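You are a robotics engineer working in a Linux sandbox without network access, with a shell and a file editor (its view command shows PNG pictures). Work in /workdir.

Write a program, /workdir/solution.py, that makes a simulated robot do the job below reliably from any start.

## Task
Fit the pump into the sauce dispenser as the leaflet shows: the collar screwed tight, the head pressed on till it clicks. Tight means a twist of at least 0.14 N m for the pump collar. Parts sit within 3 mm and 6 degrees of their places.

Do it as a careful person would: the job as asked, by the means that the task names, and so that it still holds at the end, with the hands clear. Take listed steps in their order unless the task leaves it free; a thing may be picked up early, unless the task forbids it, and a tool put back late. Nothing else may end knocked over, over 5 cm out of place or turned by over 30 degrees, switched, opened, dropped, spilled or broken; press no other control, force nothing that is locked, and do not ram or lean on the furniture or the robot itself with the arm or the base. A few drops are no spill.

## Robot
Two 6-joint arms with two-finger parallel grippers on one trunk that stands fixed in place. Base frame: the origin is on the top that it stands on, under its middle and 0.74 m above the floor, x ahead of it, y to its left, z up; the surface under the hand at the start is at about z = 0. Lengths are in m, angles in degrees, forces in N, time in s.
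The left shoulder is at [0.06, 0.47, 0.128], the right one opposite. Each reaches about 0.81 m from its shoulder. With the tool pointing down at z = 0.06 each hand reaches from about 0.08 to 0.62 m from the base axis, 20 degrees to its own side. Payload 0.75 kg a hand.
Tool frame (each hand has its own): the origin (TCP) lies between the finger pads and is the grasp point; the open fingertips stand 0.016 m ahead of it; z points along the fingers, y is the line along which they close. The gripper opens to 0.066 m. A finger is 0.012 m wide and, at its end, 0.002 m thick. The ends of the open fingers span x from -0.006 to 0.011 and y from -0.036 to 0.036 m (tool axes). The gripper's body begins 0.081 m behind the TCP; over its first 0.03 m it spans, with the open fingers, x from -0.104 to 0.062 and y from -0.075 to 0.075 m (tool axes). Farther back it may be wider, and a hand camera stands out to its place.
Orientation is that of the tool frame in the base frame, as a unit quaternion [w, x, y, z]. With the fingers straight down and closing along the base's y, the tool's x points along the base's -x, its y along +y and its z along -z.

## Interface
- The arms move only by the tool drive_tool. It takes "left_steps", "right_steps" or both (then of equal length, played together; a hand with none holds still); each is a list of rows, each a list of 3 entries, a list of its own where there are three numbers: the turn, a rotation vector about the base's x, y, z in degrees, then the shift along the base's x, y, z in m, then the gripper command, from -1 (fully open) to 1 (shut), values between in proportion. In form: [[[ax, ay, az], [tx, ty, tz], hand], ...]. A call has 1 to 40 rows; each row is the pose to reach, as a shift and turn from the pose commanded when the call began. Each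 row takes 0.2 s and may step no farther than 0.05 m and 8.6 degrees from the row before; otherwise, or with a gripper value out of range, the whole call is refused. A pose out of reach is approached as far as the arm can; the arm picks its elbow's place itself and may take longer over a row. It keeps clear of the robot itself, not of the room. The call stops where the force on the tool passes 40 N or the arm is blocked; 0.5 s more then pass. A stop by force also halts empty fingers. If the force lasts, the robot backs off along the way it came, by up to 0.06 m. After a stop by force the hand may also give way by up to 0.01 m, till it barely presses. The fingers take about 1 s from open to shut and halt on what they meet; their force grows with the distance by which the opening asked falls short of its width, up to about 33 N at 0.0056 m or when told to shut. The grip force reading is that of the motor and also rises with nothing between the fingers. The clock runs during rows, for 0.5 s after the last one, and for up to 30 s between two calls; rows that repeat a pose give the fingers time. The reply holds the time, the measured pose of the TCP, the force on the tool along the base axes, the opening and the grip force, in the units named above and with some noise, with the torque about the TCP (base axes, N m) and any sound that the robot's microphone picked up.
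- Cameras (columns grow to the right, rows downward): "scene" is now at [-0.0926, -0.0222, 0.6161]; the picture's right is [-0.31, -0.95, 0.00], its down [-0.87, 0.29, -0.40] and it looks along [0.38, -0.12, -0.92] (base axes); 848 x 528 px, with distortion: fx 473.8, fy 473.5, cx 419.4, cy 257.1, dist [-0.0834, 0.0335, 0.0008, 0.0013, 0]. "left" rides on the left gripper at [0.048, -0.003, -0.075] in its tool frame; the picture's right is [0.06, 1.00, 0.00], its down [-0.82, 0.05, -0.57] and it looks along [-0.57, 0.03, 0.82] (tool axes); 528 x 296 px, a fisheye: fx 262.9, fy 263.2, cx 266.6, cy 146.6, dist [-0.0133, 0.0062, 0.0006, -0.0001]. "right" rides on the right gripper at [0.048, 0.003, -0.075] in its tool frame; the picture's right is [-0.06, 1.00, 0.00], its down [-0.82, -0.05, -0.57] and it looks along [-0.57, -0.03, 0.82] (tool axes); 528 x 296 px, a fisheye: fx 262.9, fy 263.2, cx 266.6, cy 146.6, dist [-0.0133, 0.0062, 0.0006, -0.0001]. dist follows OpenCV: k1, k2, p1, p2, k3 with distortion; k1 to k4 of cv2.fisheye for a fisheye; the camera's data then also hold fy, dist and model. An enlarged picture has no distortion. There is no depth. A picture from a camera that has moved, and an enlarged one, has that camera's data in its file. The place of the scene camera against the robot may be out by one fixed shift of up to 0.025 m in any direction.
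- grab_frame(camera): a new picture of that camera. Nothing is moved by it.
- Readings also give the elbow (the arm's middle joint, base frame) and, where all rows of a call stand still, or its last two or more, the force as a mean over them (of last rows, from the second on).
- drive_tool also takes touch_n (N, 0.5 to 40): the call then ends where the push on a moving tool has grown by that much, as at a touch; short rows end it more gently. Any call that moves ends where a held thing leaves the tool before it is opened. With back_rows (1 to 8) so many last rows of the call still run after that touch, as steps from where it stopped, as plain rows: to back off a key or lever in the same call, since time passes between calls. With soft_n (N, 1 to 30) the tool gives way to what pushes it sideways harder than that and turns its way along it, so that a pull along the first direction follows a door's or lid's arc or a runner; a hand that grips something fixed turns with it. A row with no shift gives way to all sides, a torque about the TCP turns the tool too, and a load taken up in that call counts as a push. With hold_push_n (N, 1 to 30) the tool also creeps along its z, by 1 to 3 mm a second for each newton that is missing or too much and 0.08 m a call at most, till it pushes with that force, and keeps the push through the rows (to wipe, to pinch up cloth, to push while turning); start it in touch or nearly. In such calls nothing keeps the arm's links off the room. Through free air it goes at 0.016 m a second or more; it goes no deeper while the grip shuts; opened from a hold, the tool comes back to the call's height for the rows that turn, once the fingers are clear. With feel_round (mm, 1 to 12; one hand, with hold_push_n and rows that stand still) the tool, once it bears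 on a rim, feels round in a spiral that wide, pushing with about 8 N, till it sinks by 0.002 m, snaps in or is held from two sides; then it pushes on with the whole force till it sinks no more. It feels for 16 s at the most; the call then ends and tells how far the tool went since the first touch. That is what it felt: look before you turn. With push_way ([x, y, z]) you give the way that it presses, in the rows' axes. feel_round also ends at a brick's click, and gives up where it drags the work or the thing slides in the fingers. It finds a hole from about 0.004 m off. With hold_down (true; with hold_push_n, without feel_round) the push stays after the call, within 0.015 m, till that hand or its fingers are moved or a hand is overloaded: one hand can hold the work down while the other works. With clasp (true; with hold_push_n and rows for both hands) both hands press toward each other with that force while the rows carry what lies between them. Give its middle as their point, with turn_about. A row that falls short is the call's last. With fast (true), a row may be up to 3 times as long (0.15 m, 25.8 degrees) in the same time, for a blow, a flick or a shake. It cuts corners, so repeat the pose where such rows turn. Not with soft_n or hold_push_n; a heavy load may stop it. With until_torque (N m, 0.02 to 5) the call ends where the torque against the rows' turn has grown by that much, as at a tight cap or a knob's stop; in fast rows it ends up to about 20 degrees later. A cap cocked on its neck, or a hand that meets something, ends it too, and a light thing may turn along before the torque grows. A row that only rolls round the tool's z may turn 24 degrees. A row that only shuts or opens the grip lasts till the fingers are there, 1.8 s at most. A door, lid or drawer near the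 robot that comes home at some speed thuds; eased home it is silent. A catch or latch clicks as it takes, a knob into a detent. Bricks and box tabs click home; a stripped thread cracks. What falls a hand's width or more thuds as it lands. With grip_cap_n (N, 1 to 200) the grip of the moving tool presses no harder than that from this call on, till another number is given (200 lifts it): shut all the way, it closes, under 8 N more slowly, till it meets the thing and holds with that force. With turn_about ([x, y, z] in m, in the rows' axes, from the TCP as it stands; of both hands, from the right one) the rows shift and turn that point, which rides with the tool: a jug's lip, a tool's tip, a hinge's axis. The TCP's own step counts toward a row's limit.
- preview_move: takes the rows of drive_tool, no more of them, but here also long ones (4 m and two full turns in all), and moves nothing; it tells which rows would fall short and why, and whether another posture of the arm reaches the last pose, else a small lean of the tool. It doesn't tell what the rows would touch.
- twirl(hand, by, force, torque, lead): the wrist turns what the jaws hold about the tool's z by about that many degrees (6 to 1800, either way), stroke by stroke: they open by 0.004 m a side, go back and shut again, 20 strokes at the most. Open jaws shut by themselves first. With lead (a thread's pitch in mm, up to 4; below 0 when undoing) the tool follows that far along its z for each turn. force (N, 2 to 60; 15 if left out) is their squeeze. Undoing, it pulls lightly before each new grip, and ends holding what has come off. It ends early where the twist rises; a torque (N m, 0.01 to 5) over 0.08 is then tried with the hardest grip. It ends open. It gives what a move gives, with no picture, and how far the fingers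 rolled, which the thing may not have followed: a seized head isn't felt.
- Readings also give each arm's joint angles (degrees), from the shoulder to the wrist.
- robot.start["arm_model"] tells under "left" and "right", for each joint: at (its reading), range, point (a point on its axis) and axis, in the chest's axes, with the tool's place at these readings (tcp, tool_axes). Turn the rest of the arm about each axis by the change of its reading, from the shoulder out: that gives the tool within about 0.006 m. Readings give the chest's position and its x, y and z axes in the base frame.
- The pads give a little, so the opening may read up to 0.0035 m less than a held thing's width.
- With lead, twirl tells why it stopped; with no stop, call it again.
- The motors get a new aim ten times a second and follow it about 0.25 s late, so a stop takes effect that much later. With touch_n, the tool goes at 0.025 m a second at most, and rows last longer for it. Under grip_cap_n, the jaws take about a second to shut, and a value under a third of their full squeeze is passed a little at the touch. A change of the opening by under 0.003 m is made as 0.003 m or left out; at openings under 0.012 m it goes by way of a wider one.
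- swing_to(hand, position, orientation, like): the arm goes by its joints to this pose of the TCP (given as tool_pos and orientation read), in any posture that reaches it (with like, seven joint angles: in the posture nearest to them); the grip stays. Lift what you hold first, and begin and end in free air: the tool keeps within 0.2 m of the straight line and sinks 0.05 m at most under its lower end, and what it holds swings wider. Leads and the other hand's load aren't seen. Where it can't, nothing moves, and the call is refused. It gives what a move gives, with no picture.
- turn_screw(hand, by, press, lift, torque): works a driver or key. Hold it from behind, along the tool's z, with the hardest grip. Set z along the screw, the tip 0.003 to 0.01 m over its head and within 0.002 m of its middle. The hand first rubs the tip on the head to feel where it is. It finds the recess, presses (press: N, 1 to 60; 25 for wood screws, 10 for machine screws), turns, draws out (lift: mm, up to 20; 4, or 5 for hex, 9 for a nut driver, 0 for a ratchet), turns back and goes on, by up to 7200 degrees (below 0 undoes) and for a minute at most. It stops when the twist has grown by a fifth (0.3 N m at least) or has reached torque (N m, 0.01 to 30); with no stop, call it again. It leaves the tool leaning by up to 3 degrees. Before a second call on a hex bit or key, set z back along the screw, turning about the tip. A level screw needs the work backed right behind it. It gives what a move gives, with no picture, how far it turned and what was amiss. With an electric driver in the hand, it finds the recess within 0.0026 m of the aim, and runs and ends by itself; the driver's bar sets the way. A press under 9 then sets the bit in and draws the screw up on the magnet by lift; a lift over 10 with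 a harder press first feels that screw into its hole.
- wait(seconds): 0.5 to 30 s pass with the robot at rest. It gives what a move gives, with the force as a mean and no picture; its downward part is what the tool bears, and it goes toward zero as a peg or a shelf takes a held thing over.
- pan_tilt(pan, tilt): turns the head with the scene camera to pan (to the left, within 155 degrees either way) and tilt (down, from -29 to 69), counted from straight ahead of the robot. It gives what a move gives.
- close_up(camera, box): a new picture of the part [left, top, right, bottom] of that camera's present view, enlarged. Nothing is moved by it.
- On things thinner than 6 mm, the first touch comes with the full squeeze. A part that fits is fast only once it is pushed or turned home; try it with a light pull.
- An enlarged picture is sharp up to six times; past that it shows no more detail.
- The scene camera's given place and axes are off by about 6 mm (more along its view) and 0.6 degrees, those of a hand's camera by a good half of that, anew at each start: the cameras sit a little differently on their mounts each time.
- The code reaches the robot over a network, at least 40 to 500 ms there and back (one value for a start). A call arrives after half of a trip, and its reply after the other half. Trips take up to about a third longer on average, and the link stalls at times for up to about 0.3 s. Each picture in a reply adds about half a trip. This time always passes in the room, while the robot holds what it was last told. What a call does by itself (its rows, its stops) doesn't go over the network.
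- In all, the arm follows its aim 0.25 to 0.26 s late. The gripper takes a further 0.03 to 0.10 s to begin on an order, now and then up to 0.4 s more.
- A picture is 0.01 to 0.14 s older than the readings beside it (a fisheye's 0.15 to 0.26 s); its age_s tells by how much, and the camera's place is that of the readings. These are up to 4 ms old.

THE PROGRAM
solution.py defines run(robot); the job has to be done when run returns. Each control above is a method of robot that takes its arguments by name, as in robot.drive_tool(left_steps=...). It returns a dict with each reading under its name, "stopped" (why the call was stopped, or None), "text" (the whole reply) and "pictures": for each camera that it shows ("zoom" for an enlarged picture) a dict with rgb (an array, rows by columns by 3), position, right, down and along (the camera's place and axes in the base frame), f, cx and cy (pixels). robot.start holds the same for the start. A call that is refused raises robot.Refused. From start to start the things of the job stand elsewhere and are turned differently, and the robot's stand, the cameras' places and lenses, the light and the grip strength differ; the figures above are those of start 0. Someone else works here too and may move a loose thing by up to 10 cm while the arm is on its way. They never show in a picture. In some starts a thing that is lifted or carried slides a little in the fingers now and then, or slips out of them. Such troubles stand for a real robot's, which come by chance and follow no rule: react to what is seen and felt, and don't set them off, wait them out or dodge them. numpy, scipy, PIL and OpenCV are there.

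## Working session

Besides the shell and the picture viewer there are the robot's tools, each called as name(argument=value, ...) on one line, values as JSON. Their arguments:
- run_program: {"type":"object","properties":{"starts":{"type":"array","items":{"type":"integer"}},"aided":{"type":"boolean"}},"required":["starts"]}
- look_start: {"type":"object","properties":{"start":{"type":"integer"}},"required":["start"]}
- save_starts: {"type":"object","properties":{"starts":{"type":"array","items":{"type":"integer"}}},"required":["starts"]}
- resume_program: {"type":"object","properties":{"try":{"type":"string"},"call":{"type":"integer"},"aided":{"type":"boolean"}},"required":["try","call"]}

Start 0 reads:
time: 0.0
left_tool_pos: [0.3231, 0.141, 0.2563]
left_orientation: [-0.003, 0.002, 1.0, 0.005]
left_contact_force: [0.8, -0.1, -0.2]
left_ft_torque: [0.01, 0.01, 0.0]
left_gripper_width: 0.066
left_finger_force: 0.1
left_joint angles: [51.4, 13.6, 0.0, 66.7, 0.0, 100.5, 51.1]
left_elbow: [0.14, 0.3697, 0.406]
right_tool_pos: [0.3239, -0.141, 0.2831]
right_orientation: [-0.004, -0.003, 1.0, -0.006]
right_contact_force: [0.6, 0.1, 0.4]
right_ft_torque: [-0.03, 0.01, -0.01]
right_gripper_width: 0.066
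right_finger_force: 0.0
right_joint angles: [51.3, 15.1, 0.0, 59.3, 0.0, 106.5, 50.9]
right_elbow: [0.1451, -0.364, 0.4019]
chest position: [-0.0001, -0.0, 0.1279]
chest axes: [[1.0, 0.0004, 0.0], [-0.0004, 1.0, 0.0], [0.0, 0.0, 1.0]]
head pan, tilt: [-18.2, 66.5]
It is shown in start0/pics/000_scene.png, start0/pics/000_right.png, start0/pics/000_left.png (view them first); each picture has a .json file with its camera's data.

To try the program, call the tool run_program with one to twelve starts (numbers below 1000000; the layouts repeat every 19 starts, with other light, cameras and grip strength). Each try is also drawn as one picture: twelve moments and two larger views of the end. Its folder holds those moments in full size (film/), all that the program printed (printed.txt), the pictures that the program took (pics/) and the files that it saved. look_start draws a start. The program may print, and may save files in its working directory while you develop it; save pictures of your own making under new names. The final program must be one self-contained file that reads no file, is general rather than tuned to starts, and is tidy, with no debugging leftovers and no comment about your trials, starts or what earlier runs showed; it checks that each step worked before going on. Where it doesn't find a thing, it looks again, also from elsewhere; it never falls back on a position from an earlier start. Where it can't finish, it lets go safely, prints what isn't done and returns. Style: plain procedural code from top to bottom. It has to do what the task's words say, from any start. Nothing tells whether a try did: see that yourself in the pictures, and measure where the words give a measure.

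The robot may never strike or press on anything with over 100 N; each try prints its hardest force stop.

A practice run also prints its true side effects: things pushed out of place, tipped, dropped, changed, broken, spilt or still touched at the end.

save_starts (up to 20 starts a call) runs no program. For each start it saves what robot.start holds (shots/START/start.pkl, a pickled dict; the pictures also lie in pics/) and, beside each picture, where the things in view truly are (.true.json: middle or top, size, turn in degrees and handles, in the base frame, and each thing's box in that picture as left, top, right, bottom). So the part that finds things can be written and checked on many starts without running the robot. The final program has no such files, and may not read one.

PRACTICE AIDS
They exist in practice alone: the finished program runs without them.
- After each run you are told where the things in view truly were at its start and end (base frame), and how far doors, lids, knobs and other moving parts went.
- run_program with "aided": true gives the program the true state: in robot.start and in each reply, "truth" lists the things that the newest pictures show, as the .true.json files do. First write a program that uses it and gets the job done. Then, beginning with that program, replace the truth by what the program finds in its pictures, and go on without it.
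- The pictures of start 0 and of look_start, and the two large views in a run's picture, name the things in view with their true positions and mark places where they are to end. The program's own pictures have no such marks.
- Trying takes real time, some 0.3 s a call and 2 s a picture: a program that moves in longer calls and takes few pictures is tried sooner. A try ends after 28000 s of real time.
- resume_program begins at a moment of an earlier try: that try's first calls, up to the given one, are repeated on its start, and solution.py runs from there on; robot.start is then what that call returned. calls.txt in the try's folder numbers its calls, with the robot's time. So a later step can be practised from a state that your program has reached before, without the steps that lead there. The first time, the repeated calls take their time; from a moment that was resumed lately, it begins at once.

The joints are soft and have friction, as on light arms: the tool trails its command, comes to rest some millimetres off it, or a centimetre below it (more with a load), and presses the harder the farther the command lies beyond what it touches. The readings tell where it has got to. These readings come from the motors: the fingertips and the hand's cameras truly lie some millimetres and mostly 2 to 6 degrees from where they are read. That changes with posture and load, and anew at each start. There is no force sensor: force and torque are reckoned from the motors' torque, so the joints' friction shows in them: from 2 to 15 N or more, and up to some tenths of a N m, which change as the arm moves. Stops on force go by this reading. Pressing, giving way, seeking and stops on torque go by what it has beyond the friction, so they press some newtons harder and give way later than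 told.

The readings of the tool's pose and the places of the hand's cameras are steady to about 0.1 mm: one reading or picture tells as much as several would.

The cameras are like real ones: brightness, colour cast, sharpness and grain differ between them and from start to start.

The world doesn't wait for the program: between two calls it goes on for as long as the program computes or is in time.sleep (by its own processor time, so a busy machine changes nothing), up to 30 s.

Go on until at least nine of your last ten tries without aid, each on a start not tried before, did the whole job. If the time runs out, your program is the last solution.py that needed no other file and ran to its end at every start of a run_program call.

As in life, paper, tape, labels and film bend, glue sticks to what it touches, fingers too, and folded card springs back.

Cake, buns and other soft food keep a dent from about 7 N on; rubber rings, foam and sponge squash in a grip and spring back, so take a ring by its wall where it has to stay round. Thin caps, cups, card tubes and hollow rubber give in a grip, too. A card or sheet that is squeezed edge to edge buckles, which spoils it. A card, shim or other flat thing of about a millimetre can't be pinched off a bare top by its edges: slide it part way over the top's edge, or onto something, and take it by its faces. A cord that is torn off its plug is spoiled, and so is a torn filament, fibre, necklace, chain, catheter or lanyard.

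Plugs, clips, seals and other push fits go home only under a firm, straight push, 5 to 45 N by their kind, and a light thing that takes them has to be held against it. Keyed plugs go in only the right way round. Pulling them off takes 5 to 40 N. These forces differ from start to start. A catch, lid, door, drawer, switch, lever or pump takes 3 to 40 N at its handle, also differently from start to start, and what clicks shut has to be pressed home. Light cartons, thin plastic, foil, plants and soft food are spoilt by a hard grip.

```bash
cd /workdir; ls -laR . | head -50; cat start0/pics/*.json; nproc; python3 -c "import cv2,scipy,numpy;print(cv2.__version__,scipy.__version__,numpy.__version__)"
```

```text
.:
total 16
drwxr-xr-x  4 agent agent 4096 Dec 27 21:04 .
drwxr-xr-x 22 root  root  4096 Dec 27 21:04 ..
drwxr-xr-x  2 agent agent 4096 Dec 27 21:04 pics
drwxr-xr-x  3 agent agent 4096 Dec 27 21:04 start0

./pics:
total 8
drwxr-xr-x 2 agent agent 4096 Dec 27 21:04 .
drwxr-xr-x 4 agent agent 4096 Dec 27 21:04 ..

./start0:
total 12
drwxr-xr-x 3 agent agent 4096 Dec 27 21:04 .
drwxr-xr-x 4 agent agent 4096 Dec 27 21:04 ..
drwxr-xr-x 2 agent agent 4096 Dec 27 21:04 pics

./start0/pics:
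total 1028
drwxr-xr-x 2 agent agent   4096 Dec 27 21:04 .
drwxr-xr-x 3 agent agent   4096 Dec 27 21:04 ..
-rw-r--r-- 1 agent agent    270 Jan  1  1970 000_left.json
-rw-r--r-- 1 agent agent 226690 Jan  1  1970 000_left.png
-rw-r--r-- 1 agent agent    276 Jan  1  1970 000_right.json
-rw-r--r-- 1 agent agent 186986 Jan  1  1970 000_right.png
-rw-r--r-- 1 agent agent    276 Jan  1  1970 000_scene.json
-rw-r--r-- 1 agent agent 611262 Jan  1  1970 000_scene.png
{"position": [0.276, 0.1375, 0.3314], "right": [-0.0571, 0.9983, 0.0115], "down": [0.8211, 0.0404, 0.5694], "along": [0.568, 0.042, -0.822], "f": 262.9, "cx": 266.6, "cy": 146.6, "fy": 263.2, "dist": [-0.0133, 0.0062, 0.0006, -0.0001], "model": "fisheye", "age_s": 0.21}{"position": [0.2769, -0.1388, 0.358], "right": [0.0525, 0.9986, -0.0121], "down": [0.8221, -0.0364, 0.5682], "along": [0.567, -0.0398, -0.8227], "f": 262.9, "cx": 266.6, "cy": 146.6, "fy": 263.2, "dist": [-0.0133, 0.0062, 0.0006, -0.0001], "model": "fisheye", "age_s": 0.218}{"position": [-0.0926, -0.0222, 0.6161], "right": [-0.3122, -0.95, 0.0], "down": [-0.8715, 0.2864, -0.398], "along": [0.3781, -0.1242, -0.9174], "f": 473.8, "cx": 419.4, "cy": 257.1, "fy": 473.5, "dist": [-0.0834, 0.0335, 0.0008, 0.0013, 0], "model": "radial", "age_s": 0.053}2
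4.12.0 1.16.1 2.3.5
```

View /workdir/start0/pics/000_scene.png

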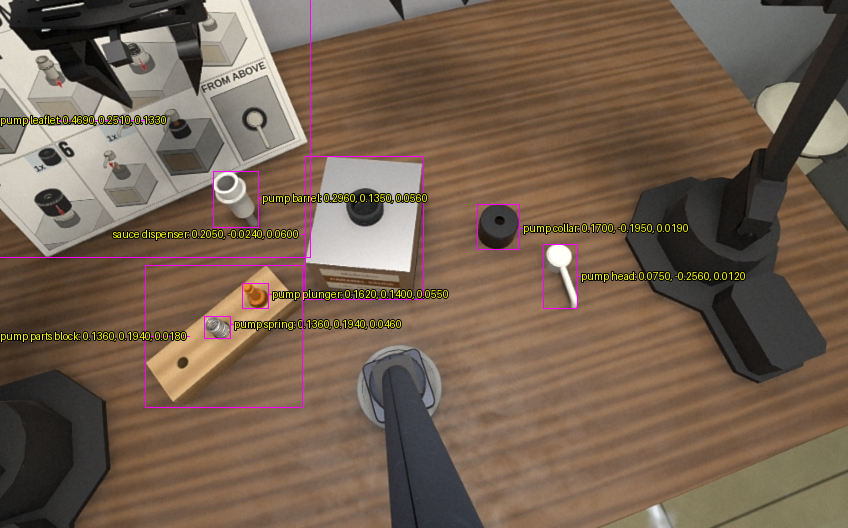

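View /workdir/start0/pics/000_right.png

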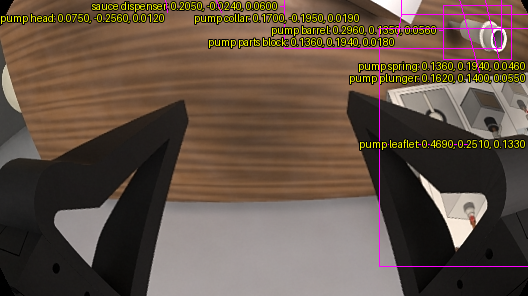

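View /workdir/start0/pics/000_left.png

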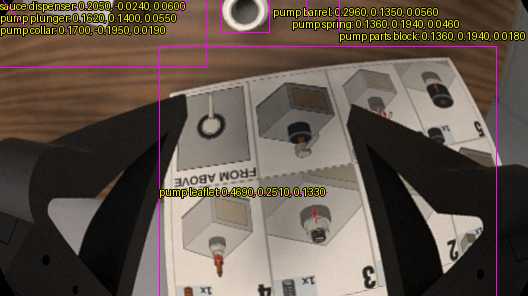

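save_starts(starts=[0,1,2,3,4,5,6,7,8,9,10,11,12,13,14,15,16,17,18])

```text
shots/0: start.pkl, pics/000_scene.true.json, pics/000_right.true.json, pics/000_left.true.json
shots/1: start.pkl, pics/000_scene.true.json, pics/000_right.true.json, pics/000_left.true.json
shots/2: start.pkl, pics/000_scene.true.json, pics/000_right.true.json, pics/000_left.true.json
shots/3: start.pkl, pics/000_scene.true.json, pics/000_right.true.json, pics/000_left.true.json
shots/4: start.pkl, pics/000_scene.true.json, pics/000_right.true.json, pics/000_left.true.json
shots/5: start.pkl, pics/000_scene.true.json, pics/000_right.true.json, pics/000_left.true.json
shots/6: start.pkl, pics/000_scene.true.json, pics/000_right.true.json, pics/000_left.true.json
shots/7: start.pkl, pics/000_scene.true.json, pics/000_right.true.json, pics/000_left.true.json
shots/8: start.pkl, pics/000_scene.true.json, pics/000_right.true.json, pics/000_left.true.json
shots/9: start.pkl, pics/000_scene.true.json, pics/000_right.true.json, pics/000_left.true.json
shots/10: start.pkl, pics/000_scene.true.json, pics/000_right.true.json, pics/000_left.true.json
shots/11: start.pkl, pics/000_scene.true.json, pics/000_right.true.json, pics/000_left.true.json
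shots/12: start.pkl, pics/000_scene.true.json, pics/000_right.true.json, pics/000_left.true.json
shots/13: start.pkl, pics/000_scene.true.json, pics/000_right.true.json, pics/000_left.true.json
shots/14: start.pkl, pics/000_scene.true.json, pics/000_right.true.json, pics/000_left.true.json
shots/15: start.pkl, pics/000_scene.true.json, pics/000_right.true.json, pics/000_left.true.json
shots/16: start.pkl, pics/000_scene.true.json, pics/000_right.true.json, pics/000_left.true.json
shots/17: start.pkl, pics/000_scene.true.json, pics/000_right.true.json, pics/000_left.true.json
shots/18: start.pkl, pics/000_scene.true.json, pics/000_right.true.json, pics/000_left.true.json
```

look_start(start=1)

```text
time: 0.0
left_tool_pos: [0.3405, 0.0924, 0.2551]
left_orientation: [-0.005, 0.002, 1.0, 0.007]
left_contact_force: [-0.8, 0.0, -0.2]
left_ft_torque: [-0.02, -0.04, 0.01]
left_gripper_width: 0.066
left_finger_force: 0.1
left_joint angles: [53.4, 26.2, 0.0, 47.5, 0.0, 107.2, 53.1]
left_elbow: [0.1712, 0.3209, 0.3712]
right_tool_pos: [0.2954, -0.1946, 0.2974]
right_orientation: [-0.003, -0.003, 1.0, -0.005]
right_contact_force: [0.0, -0.2, -0.3]
right_ft_torque: [-0.01, 0.02, 0.01]
right_gripper_width: 0.066
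right_finger_force: 0.0
right_joint angles: [49.5, 2.7, 0.0, 73.4, -0.1, 104.7, 49.2]
right_elbow: [0.1081, -0.4141, 0.425]
chest position: [0.0002, 0.0002, 0.128]
chest axes: [[1.0, 0.0004, 0.0], [-0.0004, 1.0, 0.0], [0.0, 0.0, 1.0]]
head pan, tilt: [-13.6, 59.8]
pictures: runs/002_start1/pics/000_scene.png, runs/002_start1/pics/000_right.png, runs/002_start1/pics/000_left.png
```

```bash
cd /workdir; ls shots/0 shots/0/pics; cat shots/0/pics/000_scene.true.json; echo; python3 -c "
import pickle
d=pickle.load(open('shots/0/start.pkl','rb'))
for k,v in d.items():
    if k=='pictures':
        for c,p in v.items(): print(c,{a:(b if a!='rgb' else b.shape) for a,b in p.items()})
    else: print(k,':',v)
"
python3 -c "
from PIL import Image
for g in range(4):
    W=Image.new('RGB',(848*2,528*3))
    for i in range(6):
        s=g*6+i
        if s>18: break
        W.paste(Image.open(f'shots/{s}/pics/000_scene.png'),((i%2)*848,(i//2)*528))
    W.save(f'pics/m{g}.png')
"
```

```text
shots/0:
pics
start.pkl

shots/0/pics:
000_left.json
000_left.png
000_left.true.json
000_right.json
000_right.png
000_right.true.json
000_scene.json
000_scene.png
000_scene.true.json
{"time_s": 0.0, "things": [{"name": "sauce dispenser", "centre": [0.205, -0.024, 0.06], "size": [0.124, 0.15, 0.12], "yaw": -114.0, "tilt": 0, "foot_top_z": [0.0, 0.12], "box": [305, 156, 423, 299]}, {"name": "pump barrel", "centre": [0.296, 0.135, 0.056], "size": [0.04, 0.04, 0.112], "yaw": -8.0, "tilt": 0, "foot_top_z": [0.0, 0.112], "box": [213, 171, 258, 227]}, {"name": "pump spring", "centre": [0.136, 0.194, 0.046], "size": [0.02, 0.02, 0.04], "yaw": -64.0, "tilt": 0, "foot_top_z": [0.026, 0.066], "box": [204, 316, 230, 338]}, {"name": "pump plunger", "centre": [0.162, 0.14, 0.055], "size": [0.022, 0.022, 0.058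], "yaw": -64.0, "tilt": 0, "foot_top_z": [0.026, 0.084], "box": [242, 283, 268, 308]}, {"name": "pump collar", "centre": [0.17, -0.195, 0.019], "size": [0.053, 0.053, 0.038], "yaw": 84.0, "tilt": 0, "foot_top_z": [0.0, 0.038], "box": [477, 204, 519, 249]}, {"name": "pump head", "centre": [0.075, -0.256, 0.012], "size": [0.034, 0.089, 0.024], "yaw": -94.0, "tilt": 0, "foot_top_z": [0.0, 0.024], "box": [543, 244, 577, 308]}, {"name": "pump leaflet", "centre": [0.469, 0.251, 0.133], "size": [0.42, 0.193, 0.265], "yaw": -80.0, "tilt": 0, "foot_top_z": [0.0, 0.265], "box": [-20, -22, 310, 257]}, {"name": "pump parts block", "centre": [0.136, 0.194, 0.018], "size": [0.19, 0.064, 0.036], "yaw": -64.0, "tilt": 0, "foot_top_z": [0.0, 0.036], "box": [145, 265, 302, 407]}]}
stopped : None
text : time: 0.0
left_tool_pos: [0.3231, 0.141, 0.2563]
left_orientation: [-0.003, 0.002, 1.0, 0.005]
left_contact_force: [0.8, -0.1, -0.2]
left_ft_torque: [0.01, 0.01, 0.0]
left_gripper_width: 0.066
left_finger_force: 0.1
left_joint angles: [51.4, 13.6, 0.0, 66.7, 0.0, 100.5, 51.1]
left_elbow: [0.14, 0.3697, 0.406]
right_tool_pos: [0.3239, -0.141, 0.2831]
right_orientation: [-0.004, -0.003, 1.0, -0.006]
right_contact_force: [0.6, 0.1, 0.4]
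right_ft_torque: [-0.03, 0.01, -0.01]
right_gripper_width: 0.066
right_finger_force: 0.0
right_joint angles: [51.3, 15.1, 0.0, 59.3, 0.0, 106.5, 50.9]
right_elbow: [0.1451, -0.364, 0.4019]
chest position: [-0.0001, -0.0, 0.1279]
chest axes: [[1.0, 0.0004, 0.0], [-0.0004, 1.0, 0.0], [0.0, 0.0, 1.0]]
head pan, tilt: [-18.2, 66.5]
time : 0.0
left_tool_pos : [0.3231, 0.141, 0.2563]
left_orientation : [-0.003, 0.002, 1.0, 0.005]
left_contact_force : [0.8, -0.1, -0.2]
left_ft_torque : [0.01, 0.01, 0.0]
left_gripper_width : 0.066
left_finger_force : 0.1
left_joint angles : [51.4, 13.6, 0.0, 66.7, 0.0, 100.5, 51.1]
left_elbow : [0.14, 0.3697, 0.406]
right_tool_pos : [0.3239, -0.141, 0.2831]
right_orientation : [-0.004, -0.003, 1.0, -0.006]
right_contact_force : [0.6, 0.1, 0.4]
right_ft_torque : [-0.03, 0.01, -0.01]
right_gripper_width : 0.066
right_finger_force : 0.0
right_joint angles : [51.3, 15.1, 0.0, 59.3, 0.0, 106.5, 50.9]
right_elbow : [0.1451, -0.364, 0.4019]
chest position : [-0.0001, -0.0, 0.1279]
chest axes : [[1.0, 0.0004, 0.0], [-0.0004, 1.0, 0.0], [0.0, 0.0, 1.0]]
head pan, tilt : [-18.2, 66.5]
scene {'position': array([-0.0926, -0.0222,  0.6161]), 'right': array([-0.3122, -0.95  ,  0.    ]), 'down': array([-0.8715,  0.2864, -0.398 ]), 'along': array([ 0.3781, -0.1242, -0.9174]), 'f': 473.8, 'cx': 419.4, 'cy': 257.1, 'fy': 473.5, 'dist': array([-0.0834,  0.0335,  0.0008,  0.0013,  0.    ]), 'model': 'radial', 'age_s': 0.053, 'rgb': (528, 848, 3)}
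right {'position': array([ 0.2769, -0.1388,  0.358 ]), 'right': array([ 0.0525,  0.9986, -0.0121]), 'down': array([ 0.8221, -0.0364,  0.5682]), 'along': array([ 0.567 , -0.0398, -0.8227]), 'f': 262.9, 'cx': 266.6, 'cy': 146.6, 'fy': 263.2, 'dist': array([-0.0133,  0.0062,  0.0006, -0.0001]), 'model': 'fisheye', 'age_s': 0.218, 'rgb': (296, 528, 3)}
left {'position': array([0.276 , 0.1375, 0.3314]), 'right': array([-0.0571,  0.9983,  0.0115]), 'down': array([0.8211, 0.0404, 0.5694]), 'along': array([ 0.568,  0.042, -0.822]), 'f': 262.9, 'cx': 266.6, 'cy': 146.6, 'fy': 263.2, 'dist': array([-0.0133,  0.0062,  0.0006, -0.0001]), 'model': 'fisheye', 'age_s': 0.21, 'rgb': (296, 528, 3)}
arm_model : {'left': {'at': [51.37, 13.63, 0.0, 66.66, -0.01, 100.5, 51.09], 'range': [[-175.0, 175.0], [-104.0, 70.0], [0.0, 0.0], [2.0, 178.0], [-175.0, 175.0], [-105.0, 126.0], [-175.0, 175.0]], 'point': [[0.06, 0.47, -0.048], [0.06, 0.47, 0.0], [0.06, 0.47, 0.0], [0.1403, 0.3696, 0.2775], [0.2633, 0.2156, 0.3113], [0.3249, 0.1386, 0.3281], [0.324, 0.1397, 0.2234]], 'axis': [[0.0, 0.0, -1.0], [0.7812, 0.6243, 0.0], [0.0, 0.0, 0.0], [0.7812, 0.6243, 0.0], [-0.6154, 0.77, -0.1686], [0.7812, 0.6243, 0.0002], [0.0085, -0.011, 0.9999]], 'slides': [False, False, False, False, False, False, False], 'tcp': [0.3233, 0.1408, 0.1284], 'tool_axes': [[-1.0, 0.004, 0.0078], [0.0041, 0.9999, 0.011], [-0.0078, 0.011, -0.9999]]}, 'right': {'at': [51.29, 15.12, 0.0, 59.25, 0.0, 106.49, 50.92], 'range': [[-175.0, 175.0], [-104.0, 70.0], [0.0, 0.0], [2.0, 178.0], [-175.0, 175.0], [-105.0, 126.0], [-175.0, 175.0]], 'point': [[0.06, -0.47, -0.048], [0.06, -0.47, 0.0], [0.06, -0.47, 0.0], [0.1449, -0.3641, 0.2741], [0.2653, -0.2138, 0.328], [0.3256, -0.1386, 0.3549], [0.3246, -0.1399, 0.2502]], 'axis': [[0.0, 0.0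, 1.0], [-0.7803, 0.6254, 0.0], [0.0, 0.0, 0.0], [-0.7803, 0.6254, 0.0], [0.6023, 0.7515, 0.2693], [-0.7803, 0.6254, 0.0001], [-0.0095, -0.0118, -0.9999]], 'slides': [False, False, False, False, False, False, False], 'tcp': [0.3237, -0.141, 0.1552], 'tool_axes': [[-0.9999, -0.0057, 0.0088], [-0.0058, 0.9999, -0.0117], [-0.0087, -0.0118, -0.9999]]}}
```

View /workdir/pics/m0.png

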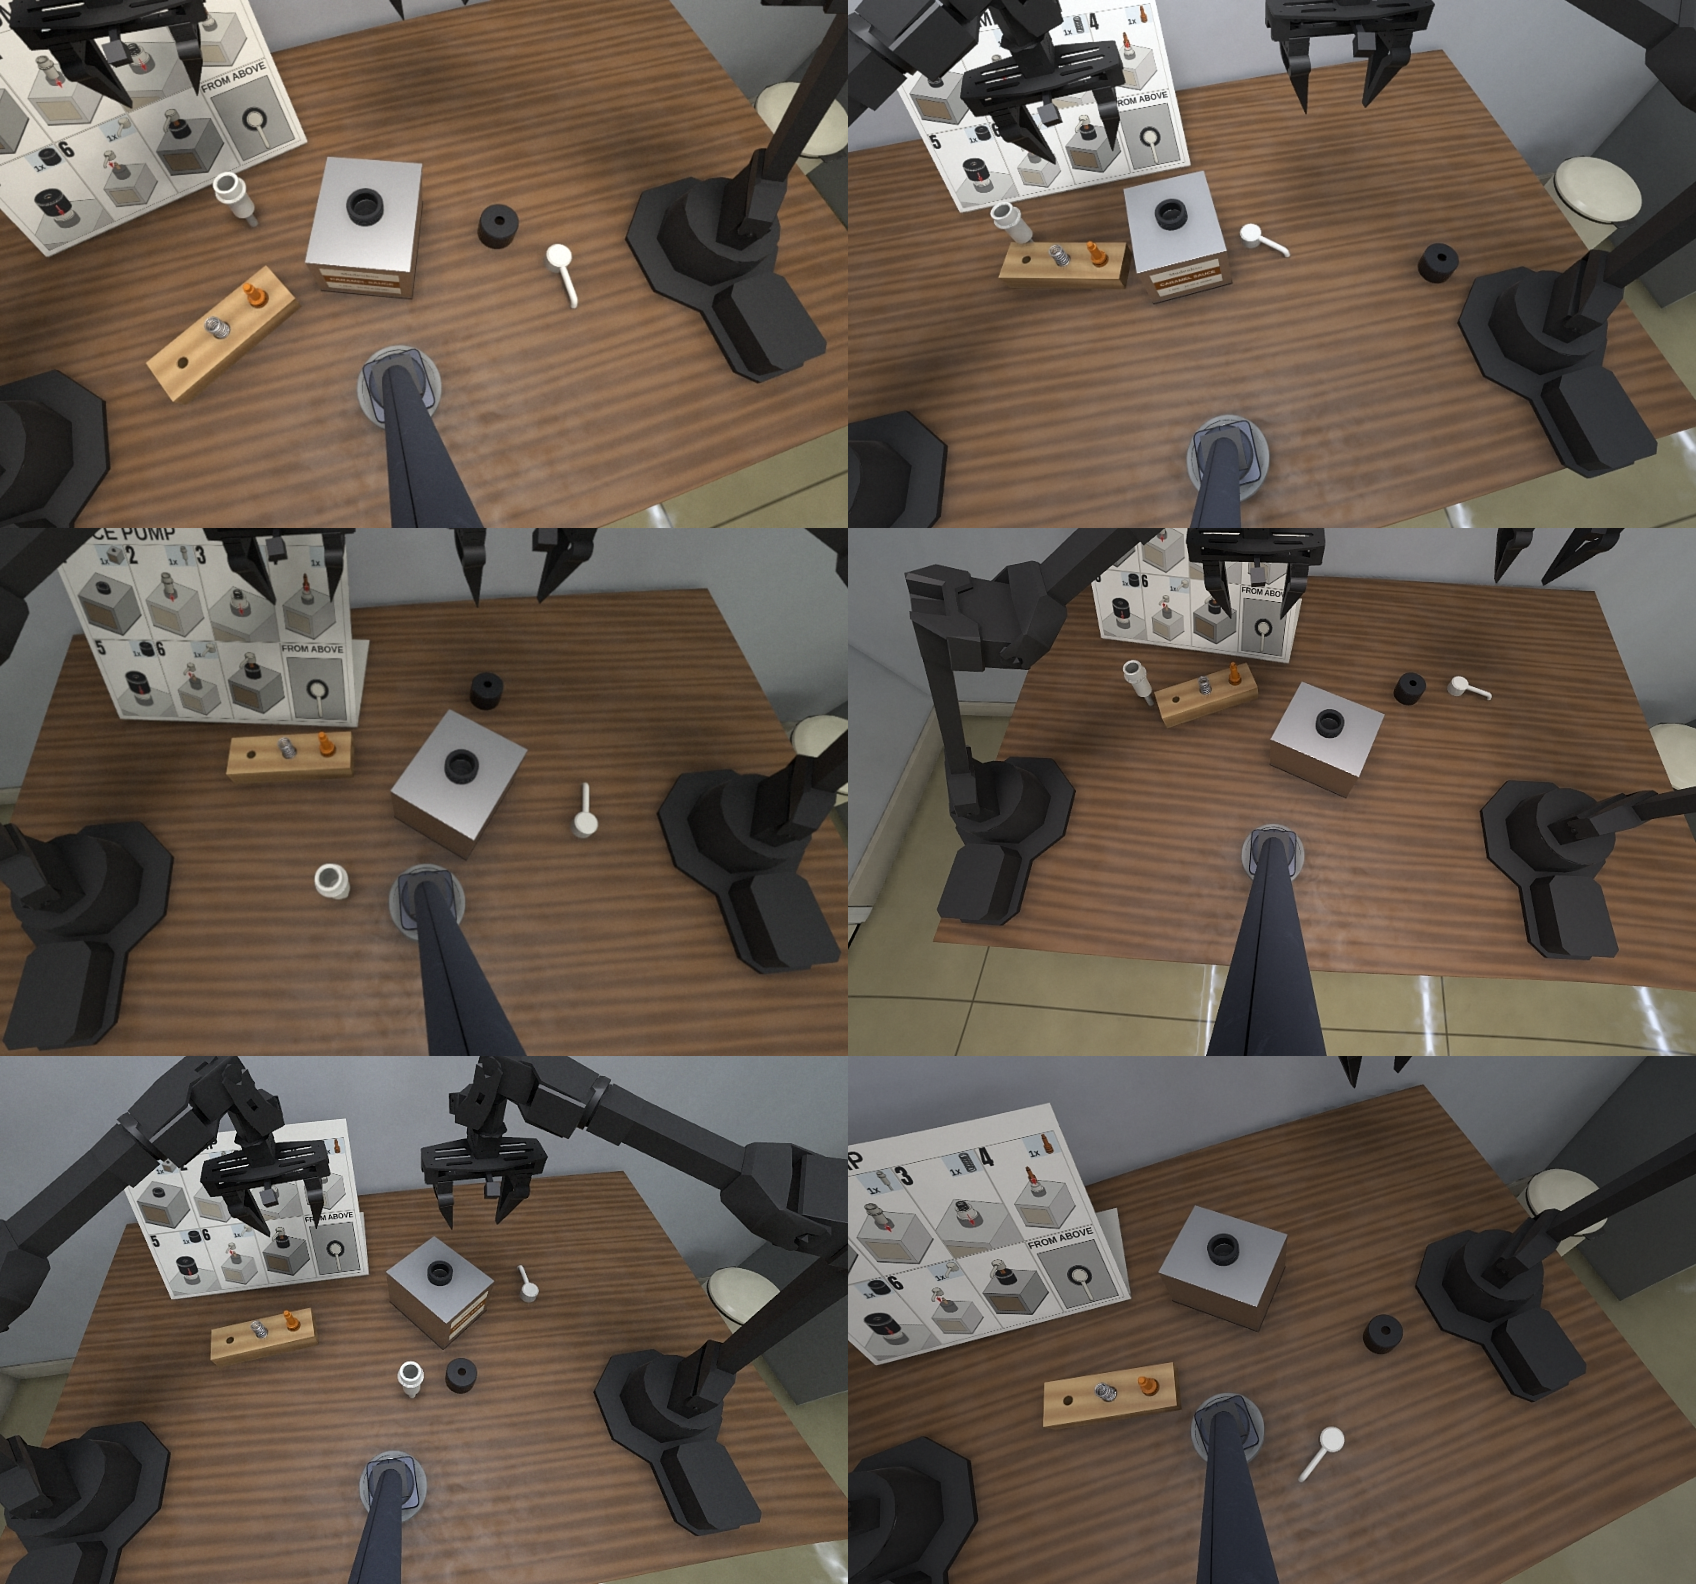

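```bash
cd /workdir; python3 -c "
import json,pickle
for s in range(19):
    T={}
    for c in ['scene','left','right']:
        for t in json.load(open(f'shots/{s}/pics/000_{c}.true.json'))['things']: T[t['name']]=t
    d=pickle.load(open(f'shots/{s}/start.pkl','rb'))
    p=d['pictures']['scene']
    print(s,'cam',p['position'],p['f'],d['head pan, tilt'],d['left_tool_pos'],d['right_tool_pos'], d['arm_model']['left']['point'][1],d['chest position'])
    print('   ',' | '.join(f\"{n.split()[-1][:6]} {t['centre'][0]:.3f},{t['centre'][1]:.3f} {t['yaw']:.0f}\" for n,t in T.items()))
    print('   ',{n.split()[-1]:t['size'] for n,t in T.items()} if s<3 else '')
"
```

```text
0 cam [-0.0926 -0.0222  0.6161] 473.8 [-18.2, 66.5] [0.3231, 0.141, 0.2563] [0.3239, -0.141, 0.2831] [0.06, 0.47, 0.0] [-0.0001, -0.0, 0.1279]
    dispen 0.205,-0.024 -114 | barrel 0.296,0.135 -8 | spring 0.136,0.194 -64 | plunge 0.162,0.140 -64 | collar 0.170,-0.195 84 | head 0.075,-0.256 -94 | leafle 0.469,0.251 -80 | block 0.136,0.194 -64
    {'dispenser': [0.124, 0.15, 0.12], 'barrel': [0.04, 0.04, 0.112], 'spring': [0.02, 0.02, 0.04], 'plunger': [0.022, 0.022, 0.058], 'collar': [0.053, 0.053, 0.038], 'head': [0.034, 0.089, 0.024], 'leaflet': [0.42, 0.193, 0.265], 'block': [0.19, 0.064, 0.036]}
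1 cam [-0.0799 -0.0195  0.6252] 436.6 [-13.6, 59.8] [0.3405, 0.0924, 0.2551] [0.2954, -0.1946, 0.2974] [0.06, 0.47, 0.0] [0.0002, 0.0002, 0.128]
    dispen 0.321,0.011 -87 | barrel 0.391,0.254 174 | spring 0.335,0.194 -105 | plunge 0.320,0.136 -105 | collar 0.197,-0.374 153 | head 0.304,-0.121 -43 | block 0.335,0.194 -105 | leafle 0.601,0.182 -90
    {'dispenser': [0.124, 0.15, 0.12], 'barrel': [0.04, 0.04, 0.112], 'spring': [0.02, 0.02, 0.04], 'plunger': [0.022, 0.022, 0.058], 'collar': [0.053, 0.053, 0.038], 'head': [0.034, 0.089, 0.024], 'block': [0.19, 0.064, 0.036], 'leaflet': [0.42, 0.193, 0.265]}
2 cam [-0.0889 -0.0069  0.6164] 422.2 [-5.5, 66.3] [0.3339, 0.114, 0.2574] [0.2675, -0.1079, 0.2987] [0.06, 0.47, 0.0] [-0.0, 0.0001, 0.1281]
    dispen 0.156,-0.060 52 | barrel 0.027,0.114 105 | spring 0.243,0.188 -92 | plunge 0.241,0.128 -92 | collar 0.340,-0.136 126 | head 0.119,-0.252 74 | leafle 0.424,0.280 -98 | block 0.243,0.188 -92
    {'dispenser': [0.124, 0.15, 0.12], 'barrel': [0.04, 0.04, 0.112], 'spring': [0.02, 0.02, 0.04], 'plunger': [0.022, 0.022, 0.058], 'collar': [0.053, 0.053, 0.038], 'head': [0.034, 0.089, 0.024], 'leaflet': [0.42, 0.193, 0.265], 'block': [0.19, 0.064, 0.036]}
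3 cam [-0.093   0.0037  0.6134] 359.0 [3.2, 68.8] [0.2861, 0.0363, 0.2565] [0.3535, -0.3213, 0.2824] [0.06, 0.47, 0.0] [0.0001, 0.0, 0.1281]
    dispen 0.200,-0.080 157 | barrel 0.296,0.260 175 | spring 0.309,0.144 -66 | plunge 0.333,0.089 -66 | collar 0.345,-0.256 42 | head 0.356,-0.386 -18 | block 0.309,0.144 -66 | leafle 0.529,0.182 -97
    
4 cam [-0.0764 -0.012   0.627 ] 366.4 [-8.2, 58.5] [0.3387, 0.0989, 0.2567] [0.311, -0.1667, 0.2577] [0.06, 0.47, 0.0] [0.0001, 0.0, 0.1278]
    dispen 0.322,-0.124 -54 | barrel 0.147,-0.048 -130 | spring 0.292,0.213 -84 | plunge 0.299,0.153 -84 | collar 0.163,-0.137 80 | head 0.349,-0.313 90 | block 0.292,0.213 -84 | leafle 0.517,0.217 -90
    
5 cam [-0.0964 -0.0261  0.6145] 403.6 [-22.3, 67.9] [0.3954, 0.4691, 0.2526] [0.3204, -0.339, 0.2584] [0.06, 0.47, 0.0] [0.0001, -0.0002, 0.1282]
    dispen 0.224,-0.083 137 | spring 0.110,0.141 -103 | plunge 0.097,0.082 -103 | collar 0.045,-0.269 -178 | head -0.078,-0.105 -152 | leafle 0.379,0.275 -96
    
6 cam [-0.095  -0.0167  0.6135] 417.6 [-14.4, 68.8] [0.3968, 0.4705, 0.2987] [0.2967, -0.2951, 0.3035] [0.06, 0.47, 0.0] [0.0001, 0.0, 0.128]
    dispen 0.147,-0.078 164 | barrel 0.151,0.108 114 | spring 0.074,0.164 -91 | plunge 0.073,0.104 -91 | collar 0.236,-0.221 71 | head 0.030,-0.247 -139 | leafle 0.387,0.207 -89
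    
7 cam [-0.085   0.0285  0.6232] 408.1 [20.8, 61.1] [0.2976, 0.1907, 0.2577] [0.3961, -0.4709, 0.2498] [0.06, 0.47, 0.0] [0.0001, 0.0001, 0.128]
    dispen 0.367,0.036 -7 | barrel 0.187,0.454 -32 | spring 0.298,0.238 -93 | plunge 0.295,0.178 -93 | collar 0.536,-0.205 -54 | head 0.273,-0.135 -119 | block 0.298,0.238 -93 | leafle 0.580,0.299 -84
    
8 cam [-0.0713  0.0236  0.6346] 407.8 [14.9, 53.6] [0.3313, 0.1214, 0.2568] [0.3167, -0.1555, 0.2572] [0.06, 0.47, 0.0] [-0.0, 0.0, 0.1281]
    dispen 0.355,0.019 6 | barrel 0.378,0.216 52 | spring 0.189,0.153 -80 | plunge 0.199,0.094 -80 | collar 0.236,-0.172 -11 | head 0.512,-0.186 76 | block 0.189,0.153 -80 | leafle 0.556,0.186 -95
    
9 cam [-0.0958 -0.0196  0.6134] 434.6 [-17.0, 68.8] [0.342, 0.2402, 0.2579] [0.2747, -0.0883, 0.2778] [0.06, 0.47, 0.0] [0.0, 0.0001, 0.128]
    dispen 0.158,-0.059 -82 | barrel 0.183,0.064 100 | spring 0.228,0.219 -96 | plunge 0.222,0.159 -96 | collar 0.306,0.008 -15 | head 0.242,-0.189 92 | leafle 0.479,0.212 -84 | block 0.228,0.219 -96
    
10 cam [-0.0977  0.0247  0.6134] 467.7 [21.6, 68.8] [0.3124, 0.1651, 0.2579] [0.2676, -0.1074, 0.3032] [0.06, 0.47, 0.0] [0.0, 0.0, 0.1281]
    dispen 0.227,-0.015 89 | barrel 0.099,0.305 -109 | spring 0.145,0.204 -73 | plunge 0.163,0.146 -73 | collar 0.433,-0.099 45 | head 0.152,-0.208 -10 | leafle 0.395,0.337 -99 | block 0.145,0.204 -73
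    
11 cam [-0.0828 -0.0122  0.6215] 424.0 [-8.9, 62.4] [0.3125, 0.1647, 0.2573] [0.3429, -0.0834, 0.2563] [0.06, 0.47, 0.0] [-0.0001, 0.0, 0.1282]
    dispen 0.235,0.014 -85 | barrel 0.068,0.157 -156 | spring 0.277,0.223 -101 | plunge 0.265,0.165 -101 | collar 0.377,-0.057 -116 | head 0.245,-0.233 102 | block 0.277,0.223 -101 | leafle 0.468,0.319 -96
    
12 cam [-0.0946 -0.0148  0.6135] 398.9 [-12.7, 68.8] [0.3969, 0.4708, 0.2934] [0.3038, -0.39, 0.3001] [0.06, 0.47, 0.0] [0.0, 0.0, 0.128]
    dispen 0.157,-0.085 86 | barrel 0.059,0.182 -16 | spring 0.229,0.122 -69 | plunge 0.250,0.066 -69 | collar 0.077,-0.329 -62 | head 0.212,-0.210 -82 | leafle 0.436,0.181 -91
    
13 cam [-0.0734 -0.0106  0.6297] 381.9 [-7.0, 56.7] [0.3348, 0.1107, 0.2566] [0.3095, -0.1702, 0.258] [0.06, 0.47, 0.0] [-0.0, -0.0, 0.128]
    dispen 0.396,-0.060 -170 | barrel 0.223,-0.021 -135 | spring 0.347,0.192 -68 | plunge 0.369,0.136 -68 | collar 0.533,-0.120 170 | head 0.245,-0.405 -56 | block 0.347,0.192 -68 | leafle 0.577,0.265 -91
    
14 cam [-0.0762 -0.0087  0.6268] 353.3 [-5.9, 58.6] [0.2867, 0.0283, 0.2565] [0.3059, -0.176, 0.2579] [0.06, 0.47, 0.0] [0.0001, -0.0001, 0.128]
    dispen 0.354,-0.116 165 | barrel 0.179,0.088 138 | spring 0.424,0.136 -70 | plunge 0.445,0.079 -70 | collar 0.160,-0.190 34 | head 0.459,-0.338 154 | block 0.424,0.136 -70 | leafle 0.661,0.126 -90
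    
15 cam [-0.096  -0.0257  0.6147] 352.5 [-21.9, 67.7] [0.3155, 0.1583, 0.2567] [0.3345, -0.1129, 0.2558] [0.06, 0.47, 0.0] [-0.0, 0.0, 0.1281]
    dispen 0.237,-0.032 -92 | barrel 0.214,0.144 -131 | spring 0.304,0.164 -98 | plunge 0.295,0.105 -98 | collar 0.393,-0.117 -156 | head 0.381,-0.299 -126 | block 0.304,0.164 -98 | leafle 0.488,0.195 -93
    
16 cam [-0.0745 -0.0234  0.6311] 380.9 [-15.3, 55.8] [0.3335, 0.1142, 0.2571] [0.3087, -0.1721, 0.3052] [0.06, 0.47, 0.0] [-0.0, -0.0002, 0.128]
    dispen 0.230,-0.032 -122 | barrel 0.328,0.263 105 | spring 0.248,0.191 -87 | plunge 0.250,0.131 -87 | collar 0.328,-0.200 166 | head 0.174,-0.347 140 | block 0.248,0.191 -87 | leafle 0.525,0.250 -81
    
17 cam [-0.084   0.0086  0.6202] 459.9 [6.5, 63.4] [0.332, 0.1201, 0.257] [0.3038, -0.1801, 0.2579] [0.06, 0.47, 0.0] [0.0001, -0.0, 0.1281]
    dispen 0.273,-0.053 76 | barrel 0.260,0.201 154 | spring 0.132,0.172 -59 | plunge 0.163,0.121 -59 | collar 0.078,-0.145 -14 | head 0.268,-0.263 -28 | leafle 0.467,0.260 -86 | block 0.132,0.172 -59
    
18 cam [-0.0831  0.0151  0.6216] 477.5 [11.1, 62.3] [0.3369, 0.2475, 0.258] [0.2867, -0.0341, 0.2562] [0.06, 0.47, 0.0] [-0.0, 0.0002, 0.128]
    dispen 0.175,0.034 -92 | barrel 0.265,0.351 137 | spring 0.297,0.250 -99 | plunge 0.287,0.191 -99 | collar 0.198,-0.098 88 | head 0.421,-0.204 21 | leafle 0.477,0.264 -95 | block 0.297,0.250 -99
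    
```

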